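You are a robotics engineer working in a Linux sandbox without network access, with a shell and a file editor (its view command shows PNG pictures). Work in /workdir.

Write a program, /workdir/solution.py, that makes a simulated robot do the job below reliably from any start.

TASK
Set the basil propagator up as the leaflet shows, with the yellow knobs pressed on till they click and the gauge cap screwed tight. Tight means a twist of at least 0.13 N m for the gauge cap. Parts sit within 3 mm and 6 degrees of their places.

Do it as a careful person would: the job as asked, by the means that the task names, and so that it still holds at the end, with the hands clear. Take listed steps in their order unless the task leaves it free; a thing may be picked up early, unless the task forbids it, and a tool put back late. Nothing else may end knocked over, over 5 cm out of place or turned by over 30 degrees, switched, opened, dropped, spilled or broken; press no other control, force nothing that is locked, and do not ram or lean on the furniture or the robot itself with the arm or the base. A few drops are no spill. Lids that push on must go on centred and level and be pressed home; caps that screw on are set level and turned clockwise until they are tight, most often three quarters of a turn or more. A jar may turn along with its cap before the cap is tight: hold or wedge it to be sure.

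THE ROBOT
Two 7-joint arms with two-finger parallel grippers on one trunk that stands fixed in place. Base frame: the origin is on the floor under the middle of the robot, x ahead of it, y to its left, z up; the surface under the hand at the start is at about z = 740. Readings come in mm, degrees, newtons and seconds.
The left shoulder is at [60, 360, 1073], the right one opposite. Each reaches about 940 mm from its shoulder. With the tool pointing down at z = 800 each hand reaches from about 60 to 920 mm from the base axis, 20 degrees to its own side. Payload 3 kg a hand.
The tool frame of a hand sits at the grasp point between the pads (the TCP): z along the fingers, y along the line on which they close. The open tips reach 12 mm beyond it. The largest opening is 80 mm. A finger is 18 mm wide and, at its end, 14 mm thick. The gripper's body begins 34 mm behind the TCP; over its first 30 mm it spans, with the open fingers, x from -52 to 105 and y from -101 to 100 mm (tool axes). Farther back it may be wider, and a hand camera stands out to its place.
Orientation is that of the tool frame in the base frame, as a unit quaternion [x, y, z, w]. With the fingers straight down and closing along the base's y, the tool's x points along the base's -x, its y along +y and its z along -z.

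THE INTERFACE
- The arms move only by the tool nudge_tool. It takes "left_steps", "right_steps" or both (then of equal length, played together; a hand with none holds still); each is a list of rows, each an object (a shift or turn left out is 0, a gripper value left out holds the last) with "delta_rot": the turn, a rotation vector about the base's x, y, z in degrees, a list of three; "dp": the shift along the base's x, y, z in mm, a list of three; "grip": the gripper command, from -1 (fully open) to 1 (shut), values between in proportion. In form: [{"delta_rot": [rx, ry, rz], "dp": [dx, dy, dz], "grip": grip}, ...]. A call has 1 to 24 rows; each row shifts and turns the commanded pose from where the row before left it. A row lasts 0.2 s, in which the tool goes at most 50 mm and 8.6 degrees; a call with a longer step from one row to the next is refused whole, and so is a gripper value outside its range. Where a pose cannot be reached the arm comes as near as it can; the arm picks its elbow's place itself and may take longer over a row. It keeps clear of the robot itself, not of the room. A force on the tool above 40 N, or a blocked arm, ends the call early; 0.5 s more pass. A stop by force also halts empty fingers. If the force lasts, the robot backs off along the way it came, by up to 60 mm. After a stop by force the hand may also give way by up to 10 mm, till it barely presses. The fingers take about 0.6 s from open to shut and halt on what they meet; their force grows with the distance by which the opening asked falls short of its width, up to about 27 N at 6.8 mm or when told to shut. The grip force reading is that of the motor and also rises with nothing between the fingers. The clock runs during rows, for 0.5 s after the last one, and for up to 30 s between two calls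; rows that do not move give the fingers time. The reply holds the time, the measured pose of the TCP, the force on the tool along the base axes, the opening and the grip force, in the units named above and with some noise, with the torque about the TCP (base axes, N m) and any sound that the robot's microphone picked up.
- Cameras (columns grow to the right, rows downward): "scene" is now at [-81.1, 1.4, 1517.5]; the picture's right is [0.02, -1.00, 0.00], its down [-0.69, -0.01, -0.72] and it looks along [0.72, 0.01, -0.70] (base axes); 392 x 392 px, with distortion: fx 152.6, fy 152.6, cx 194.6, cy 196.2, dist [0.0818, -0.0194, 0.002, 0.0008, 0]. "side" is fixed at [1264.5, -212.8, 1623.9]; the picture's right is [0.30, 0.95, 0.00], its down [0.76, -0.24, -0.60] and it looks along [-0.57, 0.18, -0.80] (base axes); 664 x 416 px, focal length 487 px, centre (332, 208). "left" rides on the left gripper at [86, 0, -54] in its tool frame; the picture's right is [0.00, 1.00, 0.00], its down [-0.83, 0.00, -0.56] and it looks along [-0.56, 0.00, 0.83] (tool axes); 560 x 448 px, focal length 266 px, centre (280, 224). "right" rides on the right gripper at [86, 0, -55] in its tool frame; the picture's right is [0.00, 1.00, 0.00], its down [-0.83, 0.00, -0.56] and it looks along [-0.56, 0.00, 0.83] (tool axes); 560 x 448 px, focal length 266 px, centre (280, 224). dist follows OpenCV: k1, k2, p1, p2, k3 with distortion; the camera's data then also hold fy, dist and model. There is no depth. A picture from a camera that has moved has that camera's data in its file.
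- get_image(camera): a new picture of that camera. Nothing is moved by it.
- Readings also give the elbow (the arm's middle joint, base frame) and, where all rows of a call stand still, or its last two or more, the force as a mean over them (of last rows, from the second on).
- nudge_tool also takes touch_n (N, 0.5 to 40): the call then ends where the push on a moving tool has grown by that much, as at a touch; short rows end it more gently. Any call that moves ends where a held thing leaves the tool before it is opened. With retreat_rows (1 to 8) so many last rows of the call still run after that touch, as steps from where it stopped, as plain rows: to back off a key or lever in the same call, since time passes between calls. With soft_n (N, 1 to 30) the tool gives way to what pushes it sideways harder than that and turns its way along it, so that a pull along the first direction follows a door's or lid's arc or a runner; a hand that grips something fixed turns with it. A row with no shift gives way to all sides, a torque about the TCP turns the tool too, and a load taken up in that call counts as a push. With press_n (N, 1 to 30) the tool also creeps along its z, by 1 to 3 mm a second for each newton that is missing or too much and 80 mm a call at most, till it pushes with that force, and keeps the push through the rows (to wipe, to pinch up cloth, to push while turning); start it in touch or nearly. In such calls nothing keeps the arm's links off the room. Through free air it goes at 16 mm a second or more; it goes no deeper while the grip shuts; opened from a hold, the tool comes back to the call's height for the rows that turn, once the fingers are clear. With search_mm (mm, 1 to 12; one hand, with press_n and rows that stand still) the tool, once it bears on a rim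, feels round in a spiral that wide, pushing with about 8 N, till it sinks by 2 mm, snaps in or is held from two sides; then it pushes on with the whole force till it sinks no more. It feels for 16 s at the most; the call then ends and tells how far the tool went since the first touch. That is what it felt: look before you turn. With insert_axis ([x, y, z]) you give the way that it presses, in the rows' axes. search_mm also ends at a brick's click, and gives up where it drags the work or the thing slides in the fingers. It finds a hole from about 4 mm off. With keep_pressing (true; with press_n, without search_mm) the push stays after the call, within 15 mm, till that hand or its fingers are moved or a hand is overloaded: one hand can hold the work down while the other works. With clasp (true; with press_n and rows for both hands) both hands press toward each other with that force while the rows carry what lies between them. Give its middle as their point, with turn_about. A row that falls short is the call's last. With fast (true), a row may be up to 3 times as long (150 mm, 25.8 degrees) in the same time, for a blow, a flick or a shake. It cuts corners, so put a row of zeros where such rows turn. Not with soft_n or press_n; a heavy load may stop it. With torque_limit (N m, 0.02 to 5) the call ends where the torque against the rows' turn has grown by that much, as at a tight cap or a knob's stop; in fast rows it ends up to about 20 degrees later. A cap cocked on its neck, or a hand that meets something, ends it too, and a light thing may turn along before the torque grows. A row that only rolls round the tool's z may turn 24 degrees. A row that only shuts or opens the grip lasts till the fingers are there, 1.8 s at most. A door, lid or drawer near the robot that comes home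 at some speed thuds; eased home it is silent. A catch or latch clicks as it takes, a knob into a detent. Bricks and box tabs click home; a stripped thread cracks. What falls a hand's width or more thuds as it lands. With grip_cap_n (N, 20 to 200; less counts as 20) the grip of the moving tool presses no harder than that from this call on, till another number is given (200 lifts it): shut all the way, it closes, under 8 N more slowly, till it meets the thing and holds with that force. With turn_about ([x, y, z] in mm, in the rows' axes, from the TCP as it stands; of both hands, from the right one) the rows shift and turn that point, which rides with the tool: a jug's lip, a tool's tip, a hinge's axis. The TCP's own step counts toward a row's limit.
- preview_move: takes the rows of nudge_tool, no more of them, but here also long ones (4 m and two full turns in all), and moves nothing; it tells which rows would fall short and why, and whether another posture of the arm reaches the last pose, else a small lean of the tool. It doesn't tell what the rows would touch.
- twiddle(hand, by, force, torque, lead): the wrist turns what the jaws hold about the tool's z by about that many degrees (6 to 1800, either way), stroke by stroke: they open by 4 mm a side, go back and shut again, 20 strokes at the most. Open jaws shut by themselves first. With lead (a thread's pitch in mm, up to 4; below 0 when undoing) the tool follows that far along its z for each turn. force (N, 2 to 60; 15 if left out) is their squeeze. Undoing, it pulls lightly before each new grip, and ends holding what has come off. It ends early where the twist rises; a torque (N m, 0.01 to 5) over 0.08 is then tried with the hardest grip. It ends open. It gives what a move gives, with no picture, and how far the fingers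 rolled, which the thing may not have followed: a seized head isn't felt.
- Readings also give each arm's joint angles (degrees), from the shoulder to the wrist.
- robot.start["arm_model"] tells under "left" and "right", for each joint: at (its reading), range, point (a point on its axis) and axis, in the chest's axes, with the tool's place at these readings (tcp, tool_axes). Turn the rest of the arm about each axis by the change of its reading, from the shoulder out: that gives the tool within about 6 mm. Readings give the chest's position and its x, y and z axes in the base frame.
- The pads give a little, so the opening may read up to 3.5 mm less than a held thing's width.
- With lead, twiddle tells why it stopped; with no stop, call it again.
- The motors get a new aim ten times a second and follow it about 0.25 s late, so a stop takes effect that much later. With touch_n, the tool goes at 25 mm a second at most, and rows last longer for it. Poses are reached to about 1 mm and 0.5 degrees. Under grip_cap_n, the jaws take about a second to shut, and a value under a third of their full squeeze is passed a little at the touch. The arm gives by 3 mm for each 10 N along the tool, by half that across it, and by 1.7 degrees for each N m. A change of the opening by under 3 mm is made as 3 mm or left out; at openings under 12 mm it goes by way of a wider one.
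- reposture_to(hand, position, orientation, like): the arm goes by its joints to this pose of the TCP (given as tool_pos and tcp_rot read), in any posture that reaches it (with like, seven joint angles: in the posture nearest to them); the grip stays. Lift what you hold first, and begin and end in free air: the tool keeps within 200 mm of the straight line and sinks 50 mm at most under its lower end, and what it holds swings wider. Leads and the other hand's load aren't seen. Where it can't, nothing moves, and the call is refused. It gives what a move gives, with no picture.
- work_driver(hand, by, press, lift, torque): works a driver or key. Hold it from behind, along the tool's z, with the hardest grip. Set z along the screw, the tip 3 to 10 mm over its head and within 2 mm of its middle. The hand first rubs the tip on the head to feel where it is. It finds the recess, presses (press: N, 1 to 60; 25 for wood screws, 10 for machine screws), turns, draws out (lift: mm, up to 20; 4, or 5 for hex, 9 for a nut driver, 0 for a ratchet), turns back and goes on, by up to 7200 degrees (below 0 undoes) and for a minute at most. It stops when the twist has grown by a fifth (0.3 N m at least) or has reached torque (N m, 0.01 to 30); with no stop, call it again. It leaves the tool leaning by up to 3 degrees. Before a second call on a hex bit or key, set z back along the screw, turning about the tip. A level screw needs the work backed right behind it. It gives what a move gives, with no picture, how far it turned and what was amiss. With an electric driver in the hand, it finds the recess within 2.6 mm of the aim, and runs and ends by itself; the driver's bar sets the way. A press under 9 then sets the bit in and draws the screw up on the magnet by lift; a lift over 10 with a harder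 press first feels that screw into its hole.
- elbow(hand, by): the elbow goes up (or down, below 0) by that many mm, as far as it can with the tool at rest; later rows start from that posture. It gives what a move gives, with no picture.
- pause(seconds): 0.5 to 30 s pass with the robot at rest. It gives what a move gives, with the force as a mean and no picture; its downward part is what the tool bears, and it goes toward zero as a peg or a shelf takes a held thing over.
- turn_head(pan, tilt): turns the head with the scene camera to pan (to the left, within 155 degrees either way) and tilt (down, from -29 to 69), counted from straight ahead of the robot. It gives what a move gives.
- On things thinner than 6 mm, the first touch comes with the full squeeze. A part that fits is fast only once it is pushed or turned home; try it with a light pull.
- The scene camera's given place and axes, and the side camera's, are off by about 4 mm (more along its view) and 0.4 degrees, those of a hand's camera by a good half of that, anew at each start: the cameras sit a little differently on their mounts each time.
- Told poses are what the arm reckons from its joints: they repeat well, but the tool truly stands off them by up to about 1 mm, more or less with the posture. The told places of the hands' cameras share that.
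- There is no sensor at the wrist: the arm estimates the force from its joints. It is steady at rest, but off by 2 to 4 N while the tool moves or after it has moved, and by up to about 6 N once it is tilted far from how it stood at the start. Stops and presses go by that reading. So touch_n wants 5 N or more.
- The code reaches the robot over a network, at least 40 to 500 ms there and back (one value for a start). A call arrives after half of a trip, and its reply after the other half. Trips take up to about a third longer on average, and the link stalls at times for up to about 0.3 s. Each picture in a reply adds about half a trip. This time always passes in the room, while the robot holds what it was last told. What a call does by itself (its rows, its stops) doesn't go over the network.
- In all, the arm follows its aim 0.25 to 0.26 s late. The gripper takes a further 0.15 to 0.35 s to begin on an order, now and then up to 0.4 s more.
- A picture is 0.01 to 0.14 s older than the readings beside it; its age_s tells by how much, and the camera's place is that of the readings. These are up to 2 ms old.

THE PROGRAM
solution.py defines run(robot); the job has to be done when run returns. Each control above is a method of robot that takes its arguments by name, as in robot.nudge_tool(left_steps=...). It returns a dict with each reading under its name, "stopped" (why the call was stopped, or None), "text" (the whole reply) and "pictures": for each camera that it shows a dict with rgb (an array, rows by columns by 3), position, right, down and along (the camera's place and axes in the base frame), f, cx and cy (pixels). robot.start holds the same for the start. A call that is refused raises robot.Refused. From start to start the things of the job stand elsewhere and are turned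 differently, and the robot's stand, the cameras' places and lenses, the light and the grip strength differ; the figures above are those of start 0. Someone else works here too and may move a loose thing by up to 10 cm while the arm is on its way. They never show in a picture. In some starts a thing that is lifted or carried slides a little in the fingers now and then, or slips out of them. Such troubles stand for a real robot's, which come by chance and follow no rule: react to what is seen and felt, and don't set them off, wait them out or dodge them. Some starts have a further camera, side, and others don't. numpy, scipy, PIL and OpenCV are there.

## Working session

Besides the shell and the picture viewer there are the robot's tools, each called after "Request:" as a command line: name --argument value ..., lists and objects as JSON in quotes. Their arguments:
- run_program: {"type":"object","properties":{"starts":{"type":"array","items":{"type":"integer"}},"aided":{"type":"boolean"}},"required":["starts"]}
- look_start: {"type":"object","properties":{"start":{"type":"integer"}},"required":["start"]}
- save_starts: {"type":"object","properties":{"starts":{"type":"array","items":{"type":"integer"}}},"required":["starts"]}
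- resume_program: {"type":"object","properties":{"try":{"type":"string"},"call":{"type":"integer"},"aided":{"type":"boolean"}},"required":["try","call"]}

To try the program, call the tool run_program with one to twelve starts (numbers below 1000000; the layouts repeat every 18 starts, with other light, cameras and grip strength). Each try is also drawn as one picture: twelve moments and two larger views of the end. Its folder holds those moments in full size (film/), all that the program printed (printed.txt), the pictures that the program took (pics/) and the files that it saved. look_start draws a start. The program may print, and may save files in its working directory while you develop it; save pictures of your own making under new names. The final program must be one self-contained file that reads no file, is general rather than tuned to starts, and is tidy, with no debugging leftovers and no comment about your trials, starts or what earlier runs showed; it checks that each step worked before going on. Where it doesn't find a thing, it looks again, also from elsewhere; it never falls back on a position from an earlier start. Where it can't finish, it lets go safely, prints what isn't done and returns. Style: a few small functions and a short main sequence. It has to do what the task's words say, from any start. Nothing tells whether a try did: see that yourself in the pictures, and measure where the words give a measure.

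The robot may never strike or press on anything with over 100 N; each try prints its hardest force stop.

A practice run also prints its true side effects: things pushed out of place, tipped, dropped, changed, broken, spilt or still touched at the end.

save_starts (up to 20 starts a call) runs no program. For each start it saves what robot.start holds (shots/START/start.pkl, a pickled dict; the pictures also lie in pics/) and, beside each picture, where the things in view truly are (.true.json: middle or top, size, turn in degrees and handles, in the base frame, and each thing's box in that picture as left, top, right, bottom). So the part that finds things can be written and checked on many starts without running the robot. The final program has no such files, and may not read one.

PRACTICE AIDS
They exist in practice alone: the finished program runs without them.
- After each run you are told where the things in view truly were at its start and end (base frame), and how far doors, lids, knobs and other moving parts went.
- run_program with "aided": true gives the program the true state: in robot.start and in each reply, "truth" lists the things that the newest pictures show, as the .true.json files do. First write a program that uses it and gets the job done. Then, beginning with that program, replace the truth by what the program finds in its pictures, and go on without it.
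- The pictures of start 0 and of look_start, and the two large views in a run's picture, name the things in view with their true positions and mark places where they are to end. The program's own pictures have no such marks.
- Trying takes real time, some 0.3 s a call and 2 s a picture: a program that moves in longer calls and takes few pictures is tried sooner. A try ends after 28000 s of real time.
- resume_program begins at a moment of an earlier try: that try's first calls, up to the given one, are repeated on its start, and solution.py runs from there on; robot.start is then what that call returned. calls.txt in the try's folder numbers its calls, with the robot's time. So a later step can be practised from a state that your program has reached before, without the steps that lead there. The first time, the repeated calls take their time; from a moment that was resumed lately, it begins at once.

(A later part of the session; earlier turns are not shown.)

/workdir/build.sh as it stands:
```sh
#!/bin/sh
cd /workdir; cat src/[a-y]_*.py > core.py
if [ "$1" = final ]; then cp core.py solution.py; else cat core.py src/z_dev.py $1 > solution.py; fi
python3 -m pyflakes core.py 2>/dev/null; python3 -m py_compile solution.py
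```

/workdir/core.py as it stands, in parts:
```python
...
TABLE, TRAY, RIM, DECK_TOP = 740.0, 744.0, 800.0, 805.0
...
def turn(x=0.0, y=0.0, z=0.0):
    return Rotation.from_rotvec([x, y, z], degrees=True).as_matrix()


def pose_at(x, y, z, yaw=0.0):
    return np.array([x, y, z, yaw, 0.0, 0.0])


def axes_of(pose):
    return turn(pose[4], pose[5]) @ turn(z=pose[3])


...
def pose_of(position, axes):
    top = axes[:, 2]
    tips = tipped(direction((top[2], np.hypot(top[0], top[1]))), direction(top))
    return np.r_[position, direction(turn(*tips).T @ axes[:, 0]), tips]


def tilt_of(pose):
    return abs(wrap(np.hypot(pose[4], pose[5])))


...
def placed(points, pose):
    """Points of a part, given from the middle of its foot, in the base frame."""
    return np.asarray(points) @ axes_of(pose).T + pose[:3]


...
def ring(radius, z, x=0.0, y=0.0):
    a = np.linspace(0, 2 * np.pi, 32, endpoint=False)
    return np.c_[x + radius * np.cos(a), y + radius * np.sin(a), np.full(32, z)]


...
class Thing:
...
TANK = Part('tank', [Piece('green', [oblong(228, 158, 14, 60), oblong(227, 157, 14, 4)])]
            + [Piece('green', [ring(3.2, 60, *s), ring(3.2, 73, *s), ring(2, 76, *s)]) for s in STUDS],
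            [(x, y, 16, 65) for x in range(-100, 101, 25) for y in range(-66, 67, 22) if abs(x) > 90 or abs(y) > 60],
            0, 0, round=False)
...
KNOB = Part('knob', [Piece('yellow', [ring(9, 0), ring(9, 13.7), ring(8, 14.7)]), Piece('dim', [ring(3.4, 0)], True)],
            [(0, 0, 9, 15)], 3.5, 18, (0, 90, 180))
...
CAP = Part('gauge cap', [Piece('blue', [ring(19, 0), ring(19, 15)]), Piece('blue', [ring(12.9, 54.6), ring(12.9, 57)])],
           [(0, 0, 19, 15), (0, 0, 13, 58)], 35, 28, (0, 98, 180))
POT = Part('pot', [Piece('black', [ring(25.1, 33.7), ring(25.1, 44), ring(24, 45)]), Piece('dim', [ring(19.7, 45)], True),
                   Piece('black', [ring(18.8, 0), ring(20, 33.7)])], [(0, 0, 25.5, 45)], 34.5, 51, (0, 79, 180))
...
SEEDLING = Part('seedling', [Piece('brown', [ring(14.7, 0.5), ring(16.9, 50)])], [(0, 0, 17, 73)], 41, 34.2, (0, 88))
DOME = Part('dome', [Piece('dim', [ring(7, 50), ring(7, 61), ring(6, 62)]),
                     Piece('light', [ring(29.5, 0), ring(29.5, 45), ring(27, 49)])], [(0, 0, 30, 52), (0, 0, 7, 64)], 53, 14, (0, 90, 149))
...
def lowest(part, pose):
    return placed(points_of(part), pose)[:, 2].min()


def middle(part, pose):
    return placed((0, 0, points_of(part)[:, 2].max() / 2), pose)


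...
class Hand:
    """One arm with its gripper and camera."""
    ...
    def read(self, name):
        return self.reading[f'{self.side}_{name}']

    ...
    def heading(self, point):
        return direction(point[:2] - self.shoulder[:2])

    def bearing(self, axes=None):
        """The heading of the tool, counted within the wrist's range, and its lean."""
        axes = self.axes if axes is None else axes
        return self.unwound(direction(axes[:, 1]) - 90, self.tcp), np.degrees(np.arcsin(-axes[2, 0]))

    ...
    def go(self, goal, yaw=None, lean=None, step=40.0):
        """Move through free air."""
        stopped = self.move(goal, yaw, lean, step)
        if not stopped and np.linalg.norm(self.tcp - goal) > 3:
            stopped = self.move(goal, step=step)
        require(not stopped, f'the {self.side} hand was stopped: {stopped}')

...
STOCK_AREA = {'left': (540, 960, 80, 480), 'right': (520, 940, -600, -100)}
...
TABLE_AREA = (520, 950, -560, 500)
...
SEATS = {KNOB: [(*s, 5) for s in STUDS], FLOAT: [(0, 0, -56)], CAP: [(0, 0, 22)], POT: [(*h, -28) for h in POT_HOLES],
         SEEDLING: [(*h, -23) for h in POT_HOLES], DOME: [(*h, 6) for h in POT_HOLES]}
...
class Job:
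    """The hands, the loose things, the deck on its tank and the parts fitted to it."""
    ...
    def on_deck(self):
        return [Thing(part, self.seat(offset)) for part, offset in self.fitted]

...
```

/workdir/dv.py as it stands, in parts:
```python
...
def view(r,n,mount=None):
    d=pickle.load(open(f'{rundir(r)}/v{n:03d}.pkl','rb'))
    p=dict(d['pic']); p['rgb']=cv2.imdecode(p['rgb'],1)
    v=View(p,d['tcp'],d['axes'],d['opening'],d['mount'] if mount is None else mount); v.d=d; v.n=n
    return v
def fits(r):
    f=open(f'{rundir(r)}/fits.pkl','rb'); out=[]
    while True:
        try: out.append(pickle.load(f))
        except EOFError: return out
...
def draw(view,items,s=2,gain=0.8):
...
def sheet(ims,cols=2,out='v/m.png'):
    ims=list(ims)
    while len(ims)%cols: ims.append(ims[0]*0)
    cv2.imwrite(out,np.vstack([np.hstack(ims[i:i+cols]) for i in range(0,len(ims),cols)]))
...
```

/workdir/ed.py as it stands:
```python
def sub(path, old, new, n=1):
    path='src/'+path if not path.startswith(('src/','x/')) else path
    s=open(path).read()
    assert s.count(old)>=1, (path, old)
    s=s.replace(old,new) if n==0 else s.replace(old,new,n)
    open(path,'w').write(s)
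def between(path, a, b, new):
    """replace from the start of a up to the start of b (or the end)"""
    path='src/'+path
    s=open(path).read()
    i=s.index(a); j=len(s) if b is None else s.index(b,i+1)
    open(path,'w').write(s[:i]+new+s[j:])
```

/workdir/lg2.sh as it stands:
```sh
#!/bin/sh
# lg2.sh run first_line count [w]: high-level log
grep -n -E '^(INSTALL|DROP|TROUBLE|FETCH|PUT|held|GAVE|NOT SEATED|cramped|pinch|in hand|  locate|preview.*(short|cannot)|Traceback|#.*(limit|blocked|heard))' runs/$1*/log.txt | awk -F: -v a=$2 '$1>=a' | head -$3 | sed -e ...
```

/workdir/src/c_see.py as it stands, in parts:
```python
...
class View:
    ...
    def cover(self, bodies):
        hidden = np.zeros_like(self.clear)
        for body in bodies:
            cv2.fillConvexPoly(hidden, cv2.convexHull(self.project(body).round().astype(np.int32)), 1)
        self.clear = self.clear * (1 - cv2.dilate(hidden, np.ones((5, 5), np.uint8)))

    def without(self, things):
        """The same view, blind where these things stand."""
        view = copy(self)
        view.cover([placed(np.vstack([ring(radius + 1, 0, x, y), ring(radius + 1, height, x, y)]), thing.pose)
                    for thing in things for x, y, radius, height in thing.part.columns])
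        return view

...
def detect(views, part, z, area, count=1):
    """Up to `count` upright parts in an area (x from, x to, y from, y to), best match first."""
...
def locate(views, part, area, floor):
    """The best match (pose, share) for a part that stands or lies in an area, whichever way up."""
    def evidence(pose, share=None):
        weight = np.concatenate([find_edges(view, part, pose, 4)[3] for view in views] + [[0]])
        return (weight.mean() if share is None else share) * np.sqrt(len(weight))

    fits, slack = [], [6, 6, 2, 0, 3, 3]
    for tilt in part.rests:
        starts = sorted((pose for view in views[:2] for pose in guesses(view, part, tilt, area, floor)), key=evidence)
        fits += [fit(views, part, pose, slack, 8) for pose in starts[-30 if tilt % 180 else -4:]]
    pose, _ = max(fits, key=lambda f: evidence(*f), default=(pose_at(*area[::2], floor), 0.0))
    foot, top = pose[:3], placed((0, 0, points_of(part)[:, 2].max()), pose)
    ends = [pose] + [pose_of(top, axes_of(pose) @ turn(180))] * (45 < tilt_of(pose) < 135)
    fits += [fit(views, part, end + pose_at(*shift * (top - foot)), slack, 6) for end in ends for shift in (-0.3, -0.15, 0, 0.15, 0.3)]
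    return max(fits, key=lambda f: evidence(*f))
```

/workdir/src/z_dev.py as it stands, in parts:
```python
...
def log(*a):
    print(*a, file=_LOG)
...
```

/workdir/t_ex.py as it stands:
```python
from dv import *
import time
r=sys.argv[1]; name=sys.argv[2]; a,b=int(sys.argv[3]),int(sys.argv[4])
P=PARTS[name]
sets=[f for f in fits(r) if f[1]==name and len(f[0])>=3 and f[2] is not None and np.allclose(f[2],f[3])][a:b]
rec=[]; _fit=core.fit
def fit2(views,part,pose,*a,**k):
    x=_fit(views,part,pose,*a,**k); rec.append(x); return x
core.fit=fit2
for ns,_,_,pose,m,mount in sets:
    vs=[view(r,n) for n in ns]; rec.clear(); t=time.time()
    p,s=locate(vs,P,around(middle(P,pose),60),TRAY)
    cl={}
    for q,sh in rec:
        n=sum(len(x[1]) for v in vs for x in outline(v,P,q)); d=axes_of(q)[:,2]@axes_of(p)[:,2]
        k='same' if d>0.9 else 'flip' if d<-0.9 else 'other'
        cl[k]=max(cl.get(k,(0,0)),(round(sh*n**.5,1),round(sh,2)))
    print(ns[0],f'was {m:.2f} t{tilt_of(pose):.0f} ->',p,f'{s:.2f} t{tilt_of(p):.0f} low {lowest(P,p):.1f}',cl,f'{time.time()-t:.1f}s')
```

View /workdir/v/m.png

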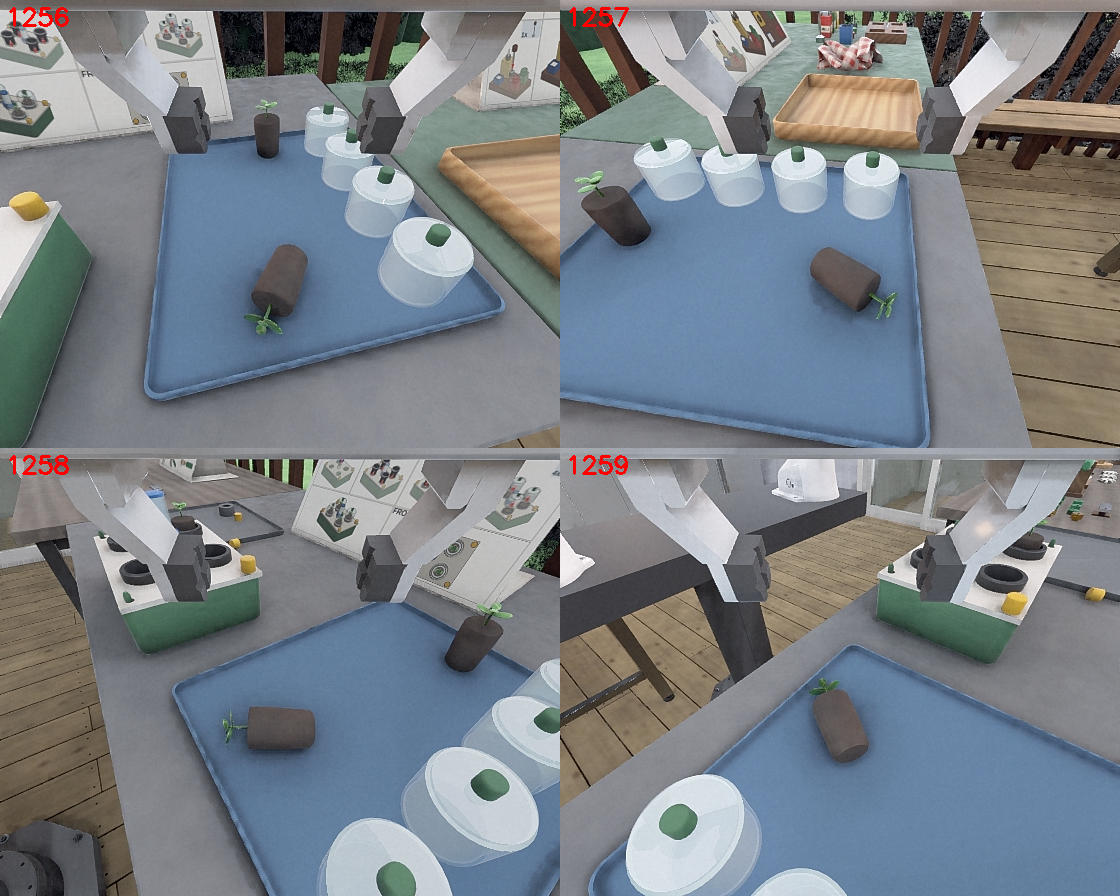

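```bash
cd /workdir; python3 - <<'E'
from ed import *
sub('c_see.py',"    ends = [pose] + [pose_of(top, axes_of(pose) @ turn(180))] * (45 < tilt_of(pose) < 135)\n","    ends = [pose, pose_of(top, axes_of(pose) @ turn(180))] if 45 < tilt_of(pose) < 135 else []\n")
E
./build.sh; python3 t_ex.py 027_start234 seedling 0 16;  python3 t_ex.py 027_start234 knob 0 4; python3 t_ex.py 027_start234 "gauge cap" 0 4; python3 t_ex.py 027_start234 "dome" 0 12
```

```text
1232 was 0.18 t95 -> [807.5 139.2 753.1  -0.  -83.7 -57. ] 0.19 t101 low 726.8 {'other': (3.2, 0.17), 'same': (3.4, 0.19), 'flip': (3.2, 0.18)} 1.5s
1239 was 0.17 t100 -> [809.8 143.5 745.    0.    7.9 -87.5] 0.33 t88 low 730.0 {'other': (2.9, 0.16), 'same': (6.0, 0.33), 'flip': (4.1, 0.23)} 1.5s
1256 was 0.53 t89 -> [ 672.3 -287.9  758.1  110.4  -45.3  -74.5] 0.91 t87 low 743.5 {'other': (4.4, 0.26), 'flip': (11.3, 0.64), 'same': (16.1, 0.91)} 1.5s
1264 was 0.25 t92 -> [ 655.7 -151.3  747.    -0.    -0.6  -87.4] 0.33 t87 low 732.4 {'other': (2.4, 0.13), 'flip': (5.1, 0.28), 'same': (6.0, 0.33)} 1.6s
1294 was 0.53 t89 -> [ 672.2 -288.4  757.8   -0.   -47.4  -73.2] 0.91 t87 low 743.1 {'other': (4.5, 0.26), 'flip': (12.0, 0.67), 'same': (16.1, 0.91)} 1.5s
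1302 was 0.27 t90 -> [ 674.4 -151.4  747.    -0.    -0.3  -86.6] 0.32 t87 low 732.4 {'other': (2.5, 0.14), 'same': (5.8, 0.32), 'flip': (5.3, 0.29)} 1.6s
1308 was 0.27 t96 -> [ 465.1   16.   748.6 -174.7    1.4   85.2] 0.29 t85 low 734.1 {'other': (4.8, 0.27), 'flip': (5.1, 0.28), 'same': (5.3, 0.29)} 1.6s
1330 was 0.54 t88 -> [ 672.1 -288.8  757.8   -0.   -49.1  -71.8] 0.91 t87 low 743.1 {'other': (4.0, 0.23), 'same': (16.2, 0.91), 'flip': (11.2, 0.63)} 1.6s
1340 was 0.25 t97 -> [812.3 143.1 744.3   0.    4.5 -89.2] 0.37 t89 low 728.0 {'other': (3.3, 0.18), 'flip': (5.9, 0.33), 'same': (6.6, 0.37)} 1.6s
1344 was 0.22 t85 -> [499.2 -17.6 755.2   0.  -96.5  -1.3] 0.30 t96 low 732.8 {'other': (4.1, 0.23), 'same': (5.4, 0.3), 'flip': (4.8, 0.27)} 1.6s
1358 was 0.61 t88 -> [ 672.3 -288.6  757.7   -0.   -48.5  -71. ] 0.88 t86 low 743.1 {'other': (3.6, 0.21), 'same': (16.0, 0.88), 'flip': (9.5, 0.53)} 1.5s
1366 was 0.55 t88 -> [ 672.  -289.   757.6   -0.   -49.7  -71.5] 0.91 t87 low 743.0 {'other': (5.0, 0.29), 'flip': (11.9, 0.67), 'same': (16.2, 0.91)} 1.5s
1373 was 0.30 t90 -> [877.1 277.6 760.9   0.  -88.1 -15.3] 0.28 t89 low 744.5 {'other': (3.3, 0.25), 'same': (3.4, 0.28), 'flip': (3.4, 0.28)} 1.4s
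1378 was 0.32 t88 -> [ 716.4 -150.6  747.1    0.    -0.1  -86.4] 0.33 t86 low 732.4 {'other': (2.4, 0.14), 'flip': (5.1, 0.29), 'same': (5.7, 0.33)} 1.7s
1384 was 0.17 t97 -> [808.2 138.9 751.3  -0.  -84.8 -51.7] 0.19 t99 low 726.6 {'other': (2.9, 0.16), 'same': (3.5, 0.19), 'flip': (3.2, 0.18)} 1.5s
1391 was 0.53 t89 -> [ 669.6 -285.6  757.1   -0.   -48.7  -70.1] 0.88 t85 low 742.5 {'other': (3.8, 0.22), 'flip': (9.7, 0.54), 'same': (15.9, 0.88)} 1.5s
30 was 0.98 t88 -> [809.8 141.6 748.   -0.   26.4 -84.3] 0.98 t88 low 739.0 {'other': (6.7, 0.61), 'flip': (10.1, 0.81), 'same': (11.3, 0.98)} 1.9s
41 was 0.59 t91 -> [632.1 367.4 742.9   0.    0.   -0.4] 0.99 t0 low 742.8 {'same': (11.0, 0.99), 'other': (7.2, 0.59), 'flip': (9.3, 0.71)} 1.6s
47 was 0.95 t88 -> [634.9 312.3 751.8   0.  -87.9   9.8] 0.95 t88 low 742.8 {'other': (7.2, 0.65), 'same': (11.5, 0.95), 'flip': (9.8, 0.82)} 2.0s
53 was 0.59 t91 -> [633.1 315.5 743.1   0.    0.   -0.1] 1.00 t0 low 743.1 {'same': (11.0, 1.0), 'other': (7.1, 0.59), 'flip': (9.3, 0.72)} 1.7s
302 was 0.94 t0 -> [859.  242.8 743.6   0.   -0.   -0. ] 0.95 t0 low 743.6 {'same': (17.7, 0.95), 'other': (4.9, 0.27), 'flip': (4.1, 0.23)} 3.3s
368 was 0.94 t0 -> [862.9 242.5 743.6   0.    0.   -0. ] 0.94 t0 low 743.6 {'same': (17.7, 0.94), 'other': (4.3, 0.23), 'flip': (4.0, 0.23)} 3.3s
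685 was 0.93 t0 -> [873.2 241.7 743.7   0.    0.1   0. ] 0.93 t0 low 743.7 {'same': (17.4, 0.93), 'other': (5.3, 0.28), 'flip': (3.9, 0.22)} 3.1s
821 was 0.94 t0 -> [876.3 242.3 743.3   0.   -0.    0. ] 0.94 t0 low 743.3 {'same': (17.7, 0.94), 'other': (4.3, 0.23), 'flip': (4.5, 0.25)} 3.1s
1661 was 0.96 t0 -> [ 640.7 -386.4  743.9    0.    -0.1   -0. ] 0.94 t0 low 743.9 {'same': (22.3, 0.94), 'other': (6.6, 0.28), 'flip': (5.0, 0.21)} 5.5s
1666 was 0.96 t0 -> [ 718.7 -386.4  743.9    0.    -0.2   -0. ] 0.97 t0 low 743.8 {'same': (22.9, 0.97), 'other': (6.8, 0.29), 'flip': (6.9, 0.29)} 5.6s
1673 was 0.98 t0 -> [ 796.7 -385.9  743.8    0.    -0.1    0. ] 0.98 t0 low 743.8 {'same': (23.1, 0.98), 'other': (6.9, 0.29), 'flip': (7.0, 0.3)} 5.4s
1679 was 0.90 t0 -> [ 789.2 -219.1  743.9    0.     0.3    0.3] 0.90 t0 low 743.6 {'same': (21.4, 0.9), 'other': (6.8, 0.29), 'flip': (6.2, 0.26)} 5.4s
1746 was 0.30 t90 -> [ 571.6  -53.3  774.  -179.1    4.5   88.6] 0.24 t89 low 744.5 {'other': (4.4, 0.2), 'same': (5.3, 0.24), 'flip': (4.8, 0.21)} 5.5s
1751 was 0.22 t90 -> [ 504.2   80.4  775.1 -179.1   -0.3  -89.4] 0.25 t89 low 745.6 {'other': (4.2, 0.18), 'flip': (5.6, 0.24), 'same': (5.6, 0.25)} 5.3s
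1757 was 0.17 t86 -> [ 499.4   92.6  775.4 -179.7    0.1  -89.7] 0.23 t90 low 745.9 {'other': (4.1, 0.18), 'flip': (4.9, 0.22), 'same': (5.0, 0.23)} 5.5s
1767 was 0.97 t0 -> [ 880.6 -385.8  743.6    0.    -0.3    0. ] 0.97 t0 low 743.5 {'same': (23.4, 0.97), 'other': (7.1, 0.3), 'flip': (14.1, 0.6)} 4.8s
1772 was 0.85 t147 -> [ 792.8 -405.3  799.    -0.   -53.3  137.2] 0.86 t147 low 743.2 {'other': (5.8, 0.24), 'flip': (4.7, 0.2), 'same': (20.2, 0.86)} 4.9s
1787 was 0.24 t82 -> [ 774.9 -411.5  798.9   -0.   -54.2  137. ] 0.86 t147 low 743.1 {'other': (5.7, 0.24), 'same': (20.4, 0.86)} 4.9s
1792 was 0.25 t80 -> [ 774.8 -411.5  799.    -0.   -53.9  136.9] 0.86 t147 low 743.2 {'other': (5.7, 0.24), 'flip': (5.0, 0.21), 'same': (20.2, 0.86)} 5.1s
1797 was 0.20 t91 -> [572.6 -72.9 775.2 177.    1.5  90.9] 0.23 t91 low 745.0 {'other': (4.2, 0.21), 'same': (5.2, 0.23), 'flip': (4.6, 0.2)} 5.3s
```

```bash
cd /workdir; for r in 023_start221 023_start226 023_start231 023_start223 019_start216 019_start218; do echo $r; grep -n -E 'detect (seedling|dome)|fit deck' runs/$r/log.txt | tail -3 | sed -e 's/  */ /g' | cut -c1-260; done; cat t_loc.py
```

```text
023_start221
1132: fit deck v[136] -> [642.4 -28.5 800. 89.8 0. 0. ] d [ 0.1 0.2 0. -0. 0. 0. ] m 0.99 
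1138: detect seedling v[137, 138] [([607.0, -289.0, 744.0, 0.0], 0.21), ([616.0, -315.0, 744.0, 0.0], 0.12), ([558.0, -451.0, 744.0, 0.0], 0.09), ([727.0, -118.0, 744.0, 0.0], 0.03)]
1139: detect dome v[137, 138] [([703.0, -433.0, 744.0, 0.0], 0.97), ([625.0, -440.0, 744.0, 0.0], 0.93), ([780.0, -427.0, 744.0, 0.0], 0.85), ([858.0, -420.0, 744.0, 0.0], 0.77), ([923.0, -220.0, 744.0, 0.0], 0.26), ([683.0, -462.0, 744.0, 0.0], 0.11)]
023_start226
1053: fit deck v[126] -> [607.8 8.6 800. 90.4 0. 0. ] d [-0.2 -0.1 0. -0. 0. 0. ] m 0.99 
1059: detect seedling v[127, 128] [([752.0, -520.0, 744.0, 0.0], 0.23), ([584.0, -265.0, 744.0, 0.0], 0.18), ([571.0, -244.0, 744.0, 0.0], 0.17), ([797.0, -547.0, 744.0, 0.0], 0.05)]
1060: detect dome v[127, 128] [([583.0, -385.0, 744.0, 0.0], 0.99), ([661.0, -385.0, 744.0, 0.0], 0.96), ([739.0, -385.0, 744.0, 0.0], 0.87), ([817.0, -385.0, 744.0, 0.0], 0.82), ([706.0, -404.0, 744.0, 0.0], 0.1), ([808.0, -418.0, 744.0, 0.0], 0.1)]
023_start231
1090: fit deck v[129] -> [624.6 -42.8 800. 88.4 0. 0. ] d [-0.2 0. 0. -0. 0. 0. ] m 0.99 
1096: detect seedling v[130, 131] [([610.0, -380.0, 744.0, 0.0], 0.3), ([625.0, -406.0, 744.0, 0.0], 0.14), ([706.0, -138.0, 744.0, 0.0], 0.05), ([750.0, -120.0, 744.0, 0.0], 0.03), ([576.0, -116.0, 744.0, 0.0], 0.0)]
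1097: detect dome v[130, 131] [([746.0, -442.0, 744.0, 0.0], 0.78), ([671.0, -442.0, 744.0, 0.0], 0.74), ([590.0, -440.0, 744.0, 0.0], 0.73), ([823.0, -444.0, 744.0, 0.0], 0.73), ([690.0, -111.0, 744.0, 0.0], 0.16), ([701.0, -451.0, 744.0, 0.0], 0.11)]
023_start223
1257: detect dome v[150, 151] [([936.0, -199.0, 744.0, 0.0], 0.27), ([925.0, -162.0, 744.0, 0.0], 0.17), ([932.0, -218.0, 744.0, 0.0], 0.16), ([937.0, -509.0, 744.0, 0.0], 0.08)]
1263: fit deck v[152] -> [645.9 -5.2 800. 89.5 0. 0. ] d [ 0.1 -0.1 0. 0. 0. 0. ] m 1.00 
1270: detect dome v[153, 154] [([935.0, -193.0, 744.0, 0.0], 0.23), ([928.0, -160.0, 744.0, 0.0], 0.2), ([932.0, -216.0, 744.0, 0.0], 0.13), ([912.0, -452.0, 744.0, 0.0], 0.12), ([700.0, -125.0, 744.0, 0.0], 0.11)]
019_start216
1159: fit deck v[135] -> [644.3 -4.3 800. 89.9 0. 0. ] d [-0.1 -0.3 0. -0. 0. 0. ] m 0.99 
1196: fit deck v[138, 139] -> [644.2 -4.2 800. 89.9 0. 0. ] d [-0.1 0.2 0. 0. 0. 0. ] m 0.99 
1206: fit deck v[140] -> [644.2 -4.1 800. 89.9 0. 0. ] d [-0. 0. 0. 0. 0. 0.] m 1.00 
019_start218
1135: fit deck v[131] -> [638.6 -45.2 800. 90.8 0. 0. ] d [-0.1 -0. 0. -0. 0. 0. ] m 1.00 
1172: fit deck v[134, 135] -> [637.6 -45.5 800. 90.7 0. 0. ] d [-1. -0.2 0. -0. 0. 0. ] m 0.99 
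1181: fit deck v[136] -> [637.9 -45.5 800. 90.8 0. 0. ] d [ 0.3 -0. 0. 0. 0. 0. ] m 0.99 
from dv import *
import time
ims=[]
for r,part in (('023_start221',SEEDLING),('023_start226',SEEDLING),('023_start231',SEEDLING),('023_start223',DOME)):
    n=max(int(os.path.basename(f)[1:4]) for f in glob.glob(rundir(r)+'/v*.pkl'))
    for ks in ((n-1,),(n,),):
        vs=[view(r,k) for k in ks]
        t=time.time(); pose,m=locate(vs,part,(520,950,-600,-130),TRAY)
        print(r,ks,pose,round(m,2),'tilt',round(tilt_of(pose)),'low',round(lowest(part,pose),1),round(time.time()-t,1),'s')
        ims.append(draw(vs[0],[(part,pose)],1))
sheet(ims,4)
```

```bash
cd /workdir; ./lg2.sh 027_start234 11860 70 170
```

```text
11866:cramped False short -0.64
11868:held 12.2 36.4
11871:DROP dome [734.9 -387. 807. -2.2 -0.5 -15.]
11874:TROUBLE dropped on purpose 22109.7
11881:NOT SEATED None
11889: locate dome v[1743] floor 744.0 [848.7 137.2 797.9 0. 0. -146.5] 0.48 tilt 147 low 742.2
11890: locate dome v[1743] floor 805.0 [617.4 -90.4 835.6 0. -0.4 -89.7] 0.51 tilt 90 low 806.1
11893: locate dome v[1744] floor 744.0 [799.7 -380.9 775.6 -0. 77. 50.2] 0.46 tilt 92 low 744.5
11894: locate dome v[1744] floor 805.0 [756.6 -161. 858.5 -0. -98.9 -118.5] 0.18 tilt 154 low 800.0
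11897: locate dome v[1745] floor 744.0 [598.2 -51. 773.6 0. 91.2 -1.9] 0.54 tilt 91 low 743.1
11898: locate dome v[1745] floor 805.0 [596.7 -54.6 834.9 0. 91.6 -1.3] 0.61 tilt 92 low 804.2
11908: locate dome v[1746, 1747, 1748, 1749] floor 805.0 [621. -42. 835.9 0. -1. -89.5] 0.3 tilt 90 low 806.4
11912: locate dome v[1750] floor 744.0 [603.3 -102.2 801.3 -0. -126.2 72.6] 0.52 tilt 146 low 745.7
11913: locate dome v[1750] floor 805.0 [614.9 82. 834.2 0. -1.1 -104.8] 0.61 tilt 105 low 794.2
11923: locate dome v[1751, 1752, 1753, 1754] floor 805.0 [494.2 94. 836.1 0. -0.1 90.2] 0.22 tilt 90 low 806.5
11927: locate dome v[1755] floor 744.0 [866. 193.1 773.1 0. 98.4 14.2] 0.3 tilt 99 low 736.7
11928: locate dome v[1755] floor 805.0 [678. -0.1 834.9 0. 0.1 82.5] 0.54 tilt 82 low 805.7
11931: locate dome v[1756] floor 744.0 [599.2 75.5 773.7 -0. -90.5 -2.4] 0.51 tilt 91 low 743.8
11932: locate dome v[1756] floor 805.0 [597.5 80.6 834.9 -0. -92.2 -0.4] 0.6 tilt 92 low 803.7
11942: locate dome v[1757, 1758, 1759, 1760] floor 805.0 [499.3 138.3 832.8 0. 0.1 86.1] 0.17 tilt 86 low 803.3
11943:TROUBLE no dome is to be found 22256.9
11950:NOT SEATED None
11958: locate dome v[1764] floor 744.0 [799.9 -384.1 774.9 -0. 76. 44.6] 0.54 tilt 88 low 745.5
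11959: locate dome v[1764] floor 805.0 [616.9 -90. 835.1 0. 0.3 -89.7] 0.4 tilt 90 low 805.6
11962: locate dome v[1765] floor 744.0 [799.2 -380.8 775.5 -0. 76.7 50.3] 0.49 tilt 92 low 744.7
11963: locate dome v[1765] floor 805.0 None 0.0 
11966: locate dome v[1766] floor 744.0 [879. -383.8 745.6 0. -0.2 0.6] 0.79 tilt 1 low 745.2
11976: locate dome v[1767, 1768, 1769, 1770] floor 744.0 [880.6 -385.8 743.6 0. -0.3 0.] 0.97 tilt 0 low 743.5
11980: locate dome v[1771] floor 744.0 [799.8 -382.9 775.5 -0. 76.6 44.] 0.7 tilt 88 low 746.1
11990: locate dome v[1772, 1773, 1774, 1775] floor 744.0 [792.8 -405.3 799. -0. -53.4 137.1] 0.85 tilt 147 low 743.2
11992:FETCH dome [12. -1.8 37.5 9.] [880.6 -385.8 743.6]
12004:cramped False short -0.00
12006:held 12.2 36.6
12017:in hand [0. 0.6 -0.1] [-1.1 1.2] 0.69
12025:in hand [0.2 0.9 -0.3] [-1.3 1.7] 0.76
12038:INSTALL dome (-53, 41, 6)
12040:FETCH dome [-5. 21.3 0. 37.4] [792.8 -405.3 799. -0. -53.4 137.1]
12052:cramped False short -0.16
12054:held 0.0 26.7
12055:TROUBLE the fingers did not close on the dome 22440.2
12062:NOT SEATED None
12069: locate dome v[1786] floor 744.0 [782. -390.3 774.8 -0. 76.8 43.9] 0.57 tilt 88 low 745.4
12079: locate dome v[1787, 1788, 1789, 1790] floor 744.0 [766.9 -397.8 775. 0. 33.9 74.6] 0.24 tilt 82 low 745.8
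12080: locate dome v[1786] floor 805.0 [617.4 -90.2 834.9 0. -1.7 -91.6] 0.45 tilt 92 low 804.2
12084: locate dome v[1791] floor 744.0 [774.5 -411.3 800.3 -0. -52.1 137.9] 0.93 tilt 147 low 744.5
12094: locate dome v[1792, 1793, 1794, 1795] floor 744.0 [767.7 -418.6 766.5 0. 4.6 79.8] 0.25 tilt 80 low 737.5
12095: locate dome v[1791] floor 805.0 None 0.0 
12099: locate dome v[1796] floor 744.0 [608.5 -51.2 773.7 0. 92.1 0.8] 0.6 tilt 92 low 742.5
12109: locate dome v[1797, 1798, 1799, 1800] floor 805.0 [491.3 -57. 831.6 0. 0.8 90.9] 0.2 tilt 91 low 801.4
12110: locate dome v[1796] floor 805.0 [596.2 -54.6 835.2 0. 91.4 -1.2] 0.6 tilt 91 low 804.6
12121: locate dome v[1801, 1802, 1803, 1804] floor 805.0 [532.9 -151.9 833.8 -0. -86.5 -11.] 0.13 tilt 87 low 804.4
12125: locate dome v[1805] floor 744.0 [614.9 81.7 773.4 -0. -84.4 -6.8] 0.75 tilt 85 low 744.1
12135: locate dome v[1806, 1807, 1808, 1809] floor 805.0 [617.8 87.5 834.8 0. -3.6 -96.5] 0.24 tilt 97 low 800.4
12136: locate dome v[1805] floor 805.0 [614.3 -69.6 834.9 0. 1.6 -104.1] 0.42 tilt 104 low 795.3
12140: locate dome v[1810] floor 744.0 [753.9 72.2 773. -0. -86.2 -14.8] 0.31 tilt 87 low 743.5
12141: locate dome v[1810] floor 805.0 [678.5 31.6 834.5 0. -0.5 82.1] 0.54 tilt 82 low 805.3
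12144: locate dome v[1811] floor 744.0 [599.1 75.2 773.4 -0. -90.3 -2.9] 0.5 tilt 90 low 743.7
12145: locate dome v[1811] floor 805.0 [616.9 -6.6 835.2 0. -2.4 -100.] 0.49 tilt 100 low 798.4
12146:TROUBLE no dome is to be found 22660.1
12153:NOT SEATED None
12160: locate dome v[1815] floor 744.0 [781.2 -390.1 775. -0. 76.6 44.] 0.56 tilt 88 low 745.6
12170: locate dome v[1816, 1817, 1818, 1819] floor 744.0 [774.6 -410.3 798.7 0. -42.1 141.4] 0.77 tilt 148 low 742.9
12172:FETCH dome [-10. 16.6 0. 35.5] [774.6 -410.3 798.7 0. -42.1 141.4]
12185:cramped False short -0.18
12187:held 0.0 28.1
12188:TROUBLE the fingers did not close on the dome 22734.2
12195:NOT SEATED None
12202: locate dome v[1825] floor 744.0 [761.8 -397.9 775. -0. 75.2 44.4] 0.52 tilt 87 low 745.5
12203: locate dome v[1825] floor 805.0 [554.5 -115.2 834.5 0. -1.3 92.1] 0.32 tilt 92 low 803.4
12206: locate dome v[1826] floor 744.0 [793.6 -432.1 772. 0. -56.8 -66.9] 0.51 tilt 88 low 742.6
```

```bash
cd /workdir; python3 - <<'E'
from ed import *
sub('c_see.py','''        view.cover([placed(np.vstack([ring(radius + 1, 0, x, y), ring(radius + 1, height, x, y)]), thing.pose)
                    for thing in things for x, y, radius, height in thing.part.columns])''',
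'''        view.cover([placed(np.vstack([ring(radius + 1, z, x, y) for x, y, radius, top in thing.part.columns for z in (0, top)]), thing.pose)
                    for thing in things])''')
E
./build.sh
cat > t_se.py <<'E'
from dv import *
import time
def case(r,part,ns,pairs):
    F=fits(r); deck=[f for f in F if f[1]=='deck' and max(f[0])<min(ns)][-1][3]
    job=Job.__new__(Job); job.deck=deck; job.loose=[]
    job.fitted=[(p,o) for p in (KNOB,CAP,POT,SEEDLING) for o in SEATS[p]]
    vs=[view(r,n) for n in pairs]
    for p in (SEEDLING,DOME):
        job.loose+=[Thing(p,q) for q,m in detect(vs,p,TRAY,STOCK_AREA['right'],4)[:4] if m>0.55]
    for n in ns:
        v=view(r,n).without(job.loose+job.on_deck()+[Thing(TANK,deck-pose_at(0,0,60))]); out=[]
        t=time.time()
        for k in range(2):
            pose,m=locate([v],part,TABLE_AREA,TRAY)
            out.append(f'{middle(part,pose)[:2].round()} t{tilt_of(pose):.0f} low {lowest(part,pose):.0f} m {m:.2f}')
            if k==0: ims.append(draw(v,[(part,pose)],0.7))
            v=v.without([Thing(part,pose)])
        print(r,n,len(job.loose),' | '.join(out),f'{time.time()-t:.0f}s')
ims=[]
case('023_start221',SEEDLING,[137,138],[137,138]); case('023_start226',SEEDLING,[127,128],[127,128]); case('023_start231',SEEDLING,[130,131],[130,131])
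case('023_start223',DOME,[153,154],[153,154]); case('027_start234',DOME,[1743,1744,1745,1750,1755,1756,1786,1825],[1743,1744])
sheet(ims,4)
E
python3 t_se.py
```

```text
023_start221 137 4 [ 614. -301.] t81 low 746 m 1.00 | [ 544. -281.] t91 low 741 m 0.26 1s
023_start221 138 4 [ 615. -304.] t90 low 745 m 0.98 | [ 627. -206.] t92 low 744 m 0.30 1s
023_start226 127 4 [ 580. -253.] t81 low 746 m 0.99 | [ 590. -527.] t88 low 744 m 0.49 1s
023_start226 128 4 [ 582. -256.] t89 low 747 m 0.94 | [ 775. -546.] t85 low 747 m 0.45 1s
023_start231 130 4 [ 615. -388.] t88 low 746 m 1.00 | [ 584. -203.] t87 low 745 m 0.32 1s
023_start231 131 4 [ 616. -388.] t91 low 747 m 0.98 | [ 606. -213.] t71 low 750 m 0.39 1s
023_start223 153 0 [ 753. -200.] t90 low 747 m 0.98 | [796. 138.] t88 low 742 m 0.49 2s
023_start223 154 0 [ 755. -202.] t89 low 746 m 0.93 | [ 751. -539.] t92 low 742 m 0.33 2s
027_start234 1743 1 [ 812. -408.] t87 low 748 m 0.74 | [825. 152.] t145 low 744 m 0.41 2s
027_start234 1744 1 [ 808. -399.] t147 low 745 m 0.88 | [ 656. -466.] t91 low 742 m 0.37 2s
027_start234 1745 1 [932. 168.] t149 low 744 m 0.44 | [935. 339.] t146 low 743 m 0.44 2s
027_start234 1750 1 [854. 351.] t152 low 744 m 0.32 | [774. -63.] t1 low 743 m 0.58 2s
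027_start234 1755 1 [872. 164.] t103 low 734 m 0.34 | [750. 103.] t88 low 743 m 0.32 2s
027_start234 1756 1 [763.  34.] t2 low 743 m 0.57 | [859. 348.] t145 low 743 m 0.30 2s
027_start234 1786 1 [ 790. -404.] t147 low 745 m 0.83 | [931. 165.] t150 low 743 m 0.41 2s
027_start234 1825 1 [ 772. -412.] t147 low 744 m 0.83 | [823. 152.] t145 low 744 m 0.42 2s
```

View /workdir/v/m.png

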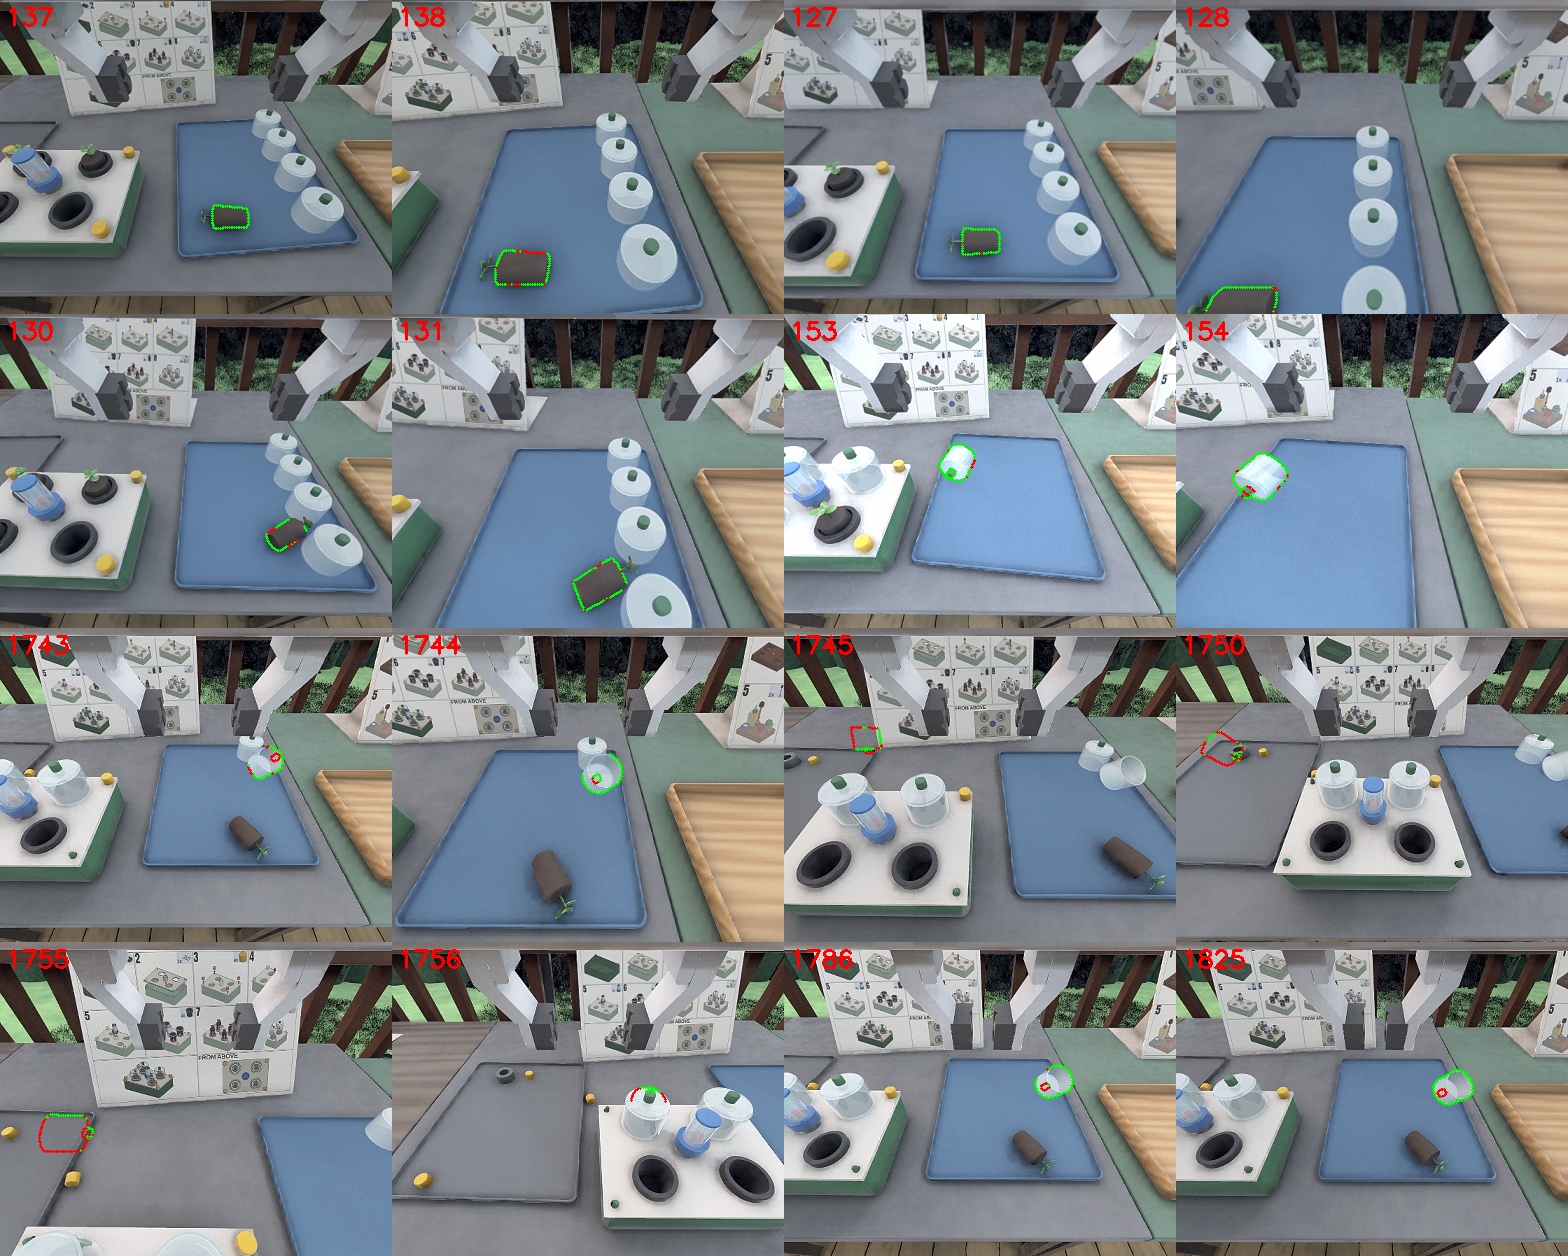

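```bash
cd /workdir; sed -n '280,2000p' runs/027_start235/log.txt | grep -v '^  look\|^  fit\|^  locate' | sed -e 's/  */ /g' | cut -c1-330 | grep -n -E 'PUT|FETCH|TROUBLE|joint|reach|Refus' | head -30
```

```text
4:TROUBLE dropped on purpose 280.4
17:FETCH knob [ 0. 20.3 -25.2 8.6] [848.3 364.2 744. 0. 0. 0. ]
28:preview [606.1 313.6 766.6] 25.133804155315325 0.0 every row is in reach
29:PUT 39.5 [606.1 313.6 766.6] 25.133804155315325 0.0 [606.1 313.5 744. ]
42:preview [608. 302.1 757.9] -81.34198483454126 -35 every row is in reach
43:FETCH knob [-35. -81.3 0. 13.2] [605.3 319.7 750.4 0. 88.2 13.4]
55:preview [605.1 317. 768.4] -74.86619584468467 29.0 every row is in reach
56:PUT 32.0 [605.1 317. 768.4] -74.86619584468467 29.0 [606.1 313.5 744. ]
69:preview [604.2 325.2 758.8] -79.18626602605961 20 every row is in reach
70:FETCH knob [ 20. -79.2 0. 18.1] [607.2 309.4 751.9 -0. -87.7 -16.8]
76:TROUBLE the knob is not where it was seen 488.5
96:preview [625.2 252. 758.3] -56.935282110865884 20 every row is in reach
97:FETCH knob [ 20. -56.9 0. 17.7] [634. 238.4 751.5 -0. -73.3 -47.8]
111:preview [607.6 311.4 765.9] -54.866195844684675 -44.0 every row is in reach
112:PUT 32.6 [607.6 311.4 765.9] -54.866195844684675 -44.0 [606.1 313.5 744. ]
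125:preview [608.3 301.9 756.9] 80.2537949601371 20 every row is in reach
126:FETCH knob [20. 80.3 0. 16.2] [611. 317.7 750.2 0. 89.4 -15.3]
138:preview [606.5 319.2 766. ] 85.13380415531533 -48.0 every row is in reach
139:PUT 30.5 [606.5 319.2 766. ] 85.13380415531533 -48.0 [606.1 313.5 744. ]
152:preview [607.4 324.2 758.5] -97.33189922678051 20 every row is in reach
153:FETCH knob [ 20. -97.3 0. 17.8] [605.3 308.2 751.6 0. -87.2 11.2]
167:preview [605.8 310.6 764.9] -94.86619584468467 -44.0 every row is in reach
168:PUT 32.3 [605.8 310.6 764.9] -94.86619584468467 -44.0 [606.1 313.5 744. ]
182:preview [604.8 313.9 756.8] -100.18255621587123 20 every row is in reach
183:FETCH knob [ 20. -100.2 0. 16.1] [601.9 298.2 750.3 0. -90.5 16.2]
195:preview [605.5 307.1 766.4] -94.86619584468467 -48.0 every row is in reach
196:PUT 30.7 [605.5 307.1 766.4] -94.86619584468467 -48.0 [606.1 313.5 744. ]
210:preview [602.5 300.1 758.5] 83.42357890317362 20 every row is in reach
211:FETCH knob [20. 83.4 0. 17.8] [604.3 316.1 751.6 0. 87.1 -10. ]
222:preview [606.2 315.7 765.8] 85.13380415531533 -44.0 every row is in reach
```

```bash
cd /workdir; sed -n '280,4000p' runs/027_start235/log.txt | grep -v '^  look\|^  fit\|^  locate' | sed -e 's/  */ /g' | grep -n -E 'joint|Refus' | cut -c1-420 | head -4; N=$(grep -n -m1 -E 'joint' runs/027_start235/log.txt | cut -d: -f1); sed -n "$((N-45)),$((N+3))p" runs/027_start235/log.txt | grep -E '^(PUT|FETCH|held|#)|look' | sed -e 's/  */ /g' | cut -c1-130 | tail -32
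```

```text
724:preview [613.1 307.3 761.7] -40.707599153194195 -40 left hand would fall short: row 1, 2, 3, 4, 5, 6, 7, 8, 9, 10, 11, 12, 13 (row 1: joint 5, 6 at its end (1 is at the shoulder); short by 11.0 mm and 7.0 degrees; another posture of the arm reaches the
725:preview [612.8 307.6 761.7] -40.707599153194195 -35 left hand would fall short: row 1, 2, 3, 4, 5, 6, 7, 8, 9, 10, 11, 12, 13 (row 1: joint 5, 6 at its end (1 is at the shoulder); short by 11.0 mm and 7.0 degrees; another posture of the arm reaches the
726:preview [612.4 307.9 761.6] -40.707599153194195 -30 left hand would fall short: row 1, 2, 3, 4, 5, 6, 7, 8, 9, 10, 11, 12, 13 (row 1: joint 5, 6 at its end (1 is at the shoulder); short by 11.0 mm and 7.0 degrees; another posture of the arm reaches the
727:preview [612. 308.2 761.4] -40.707599153194195 -25 left hand would fall short: row 1, 2, 3, 4, 5, 6, 7, 8, 9, 10, 11, 12, 13 (row 1: joint 5, 6 at its end (1 is at the shoulder); short by 11.0 mm and 7.0 degrees; another posture of the arm reaches the
#1102 2403.2 nudge l n21 [610.9, 304.6, 910.1] F [-0.4, -1.6, 0.1] Tz -0.24 w 27.8 
#1103 2404.7 nudge l n5 [611.1, 304.4, 804.1] F [-1.0, -0.4, -0.7] Tz -0.11 w 27.8 
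 look 214 left tcp [611.2 304.4 804.5] yaw -60 lean -35 w 27.8
#1106 2407.4 nudge l n4 [610.9, 304.3, 779.7] F [-0.2, 0.4, -0.9] Tz 0.07 w 27.8 
#1107 2409.1 nudge l n5 {'touch_n': 6} [610.7, 304.3, 759.3] F [-1.2, 0.0, 0.1] Tz -0.1 w 27.8 
#1108 2410.2 nudge l n1 [610.6, 304.1, 759.4] F [-1.2, -0.9, 0.2] Tz -0.11 w 16.5 
held 16.5 36.6
PUT 7.5 [596.6 316. 761. ] -194.86619584468468 -31.0 [606.1 313.5 744. ]
#1110 2428.9 nudge l n6 [610.3, 304.7, 887.7] F [-1.5, -1.0, -1.8] Tz -0.32 w 16.5 
#1111 2434.5 nudge l n24 [598.3, 314.9, 887.1] F [0.9, 1.0, 0.4] Tz -0.36 w 16.5 
#1112 2436.1 nudge l n5 [597.8, 315.1, 887.3] F [2.3, 1.4, -0.4] Tz -0.17 w 16.5 
#1113 2437.7 nudge l n5 [596.2, 316.2, 786.3] F [0.3, 1.4, 0.4] Tz -0.32 w 16.5 
#1114 2440.4 nudge l n11 {'touch_n': 6} [596.6, 316.8, 760.8] F [1.7, 0.6, 0.0] Tz -0.14 w 16.5 
held at [612.7 311.6 778.3 164.8 -23.5 -85.8] 88.93054496541987 short 0.3141127118744862
#1115 2441.6 nudge l n1 [596.6, 316.8, 760.8] F [1.8, 0.6, 0.1] Tz -0.16 w 27.5 
#1116 2444.6 nudge l n12 [596.5, 316.8, 910.4] F [1.3, 1.3, 0.1] Tz -0.31 w 27.5 
#1117 2448.2 nudge l n24 [591.3, 314.3, 912.3] F [0.5, 1.3, -0.7] Tz -0.13 w 27.5 
#1118 2448.9 nudge l n22 [589.9, 314.0, 912.5] F [-0.1, 0.9, -1.3] Tz -0.13 w 27.5 
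#1119 2451.0 nudge l n24 [584.4, 313.9, 916.6] F [0.3, 1.1, 0.3] Tz -0.15 w 27.5 
#1120 2452.0 nudge l n11 [583.5, 313.8, 916.9] F [0.2, 1.5, 0.0] Tz -0.16 w 27.5 
 look 215 left tcp [583.6 313.8 917. ] yaw 15 lean 10 w 27.5
#1123 2454.1 nudge l n24 [583.6, 313.8, 917.0] F [0.1, 1.5, -0.1] Tz -0.19 w 27.5 
#1124 2454.8 nudge l n24 [582.1, 313.3, 918.9] F [-0.2, 0.4, -0.8] Tz -0.14 w 27.5 
#1125 2455.6 nudge l n24 [582.3, 313.5, 919.0] F [0.0, 1.1, -1.4] Tz -0.14 w 27.5 
#1126 2456.5 nudge l n23 [581.4, 313.3, 921.2] F [0.8, 1.2, 0.2] Tz -0.12 w 27.5 
 look 216 left tcp [581.3 313.2 921.1] yaw 85 lean 10 w 27.5
#1129 2458.6 nudge l n18 [581.3, 313.2, 921.1] F [0.4, 1.3, 0.3] Tz -0.13 w 27.5 
#1130 2459.4 nudge l n18 [581.3, 313.2, 921.1] F [0.3, 1.3, 0.2] Tz -0.12 w 27.5 
 look 217 left tcp [581.3 313.2 921.1] yaw -55 lean 10 w 27.5
#1133 2461.4 nudge l n8 [581.3, 313.2, 921.1] F [0.2, 1.4, 0.2] Tz -0.12 w 27.5 
#1134 2462.2 nudge l n8 [581.3, 313.2, 921.1] F [0.6, 1.3, 0.3] Tz -0.11 w 27.5 
 look 218 left tcp [581.3 313.2 921.1] yaw -125 lean 10 w 27.5
```

```bash
cd /workdir; cat > x/e10.py <<'E'

def _run(robot):
    hand = Hand(robot, 'right')
    def rep(tag):
        log('J', tag, hand.tcp, np.array(hand.bearing()) - [hand.heading(hand.tcp), 0], hand.read('joint angles'), hand.read('elbow'))
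    for spot in ((570, -360, 890), (700, -360, 890)):
        spot = np.array(spot, float)
        for yaw, lean in ((0, 0), (0, 15), (0, 30), (40, 30), (90, 30), (90, 0), (90, -50), (45, -60), (0, -66), (0, 0), (-60, 28), (-90, 0), (-90, -50), (-60, -60), (0, 0)):
            try:
                hand.go(spot, yaw, lean)
            except Trouble as t:
                log('T', t)
            rep((yaw, lean))
E
./build.sh x/e10.py
```

```text
(no output)
```

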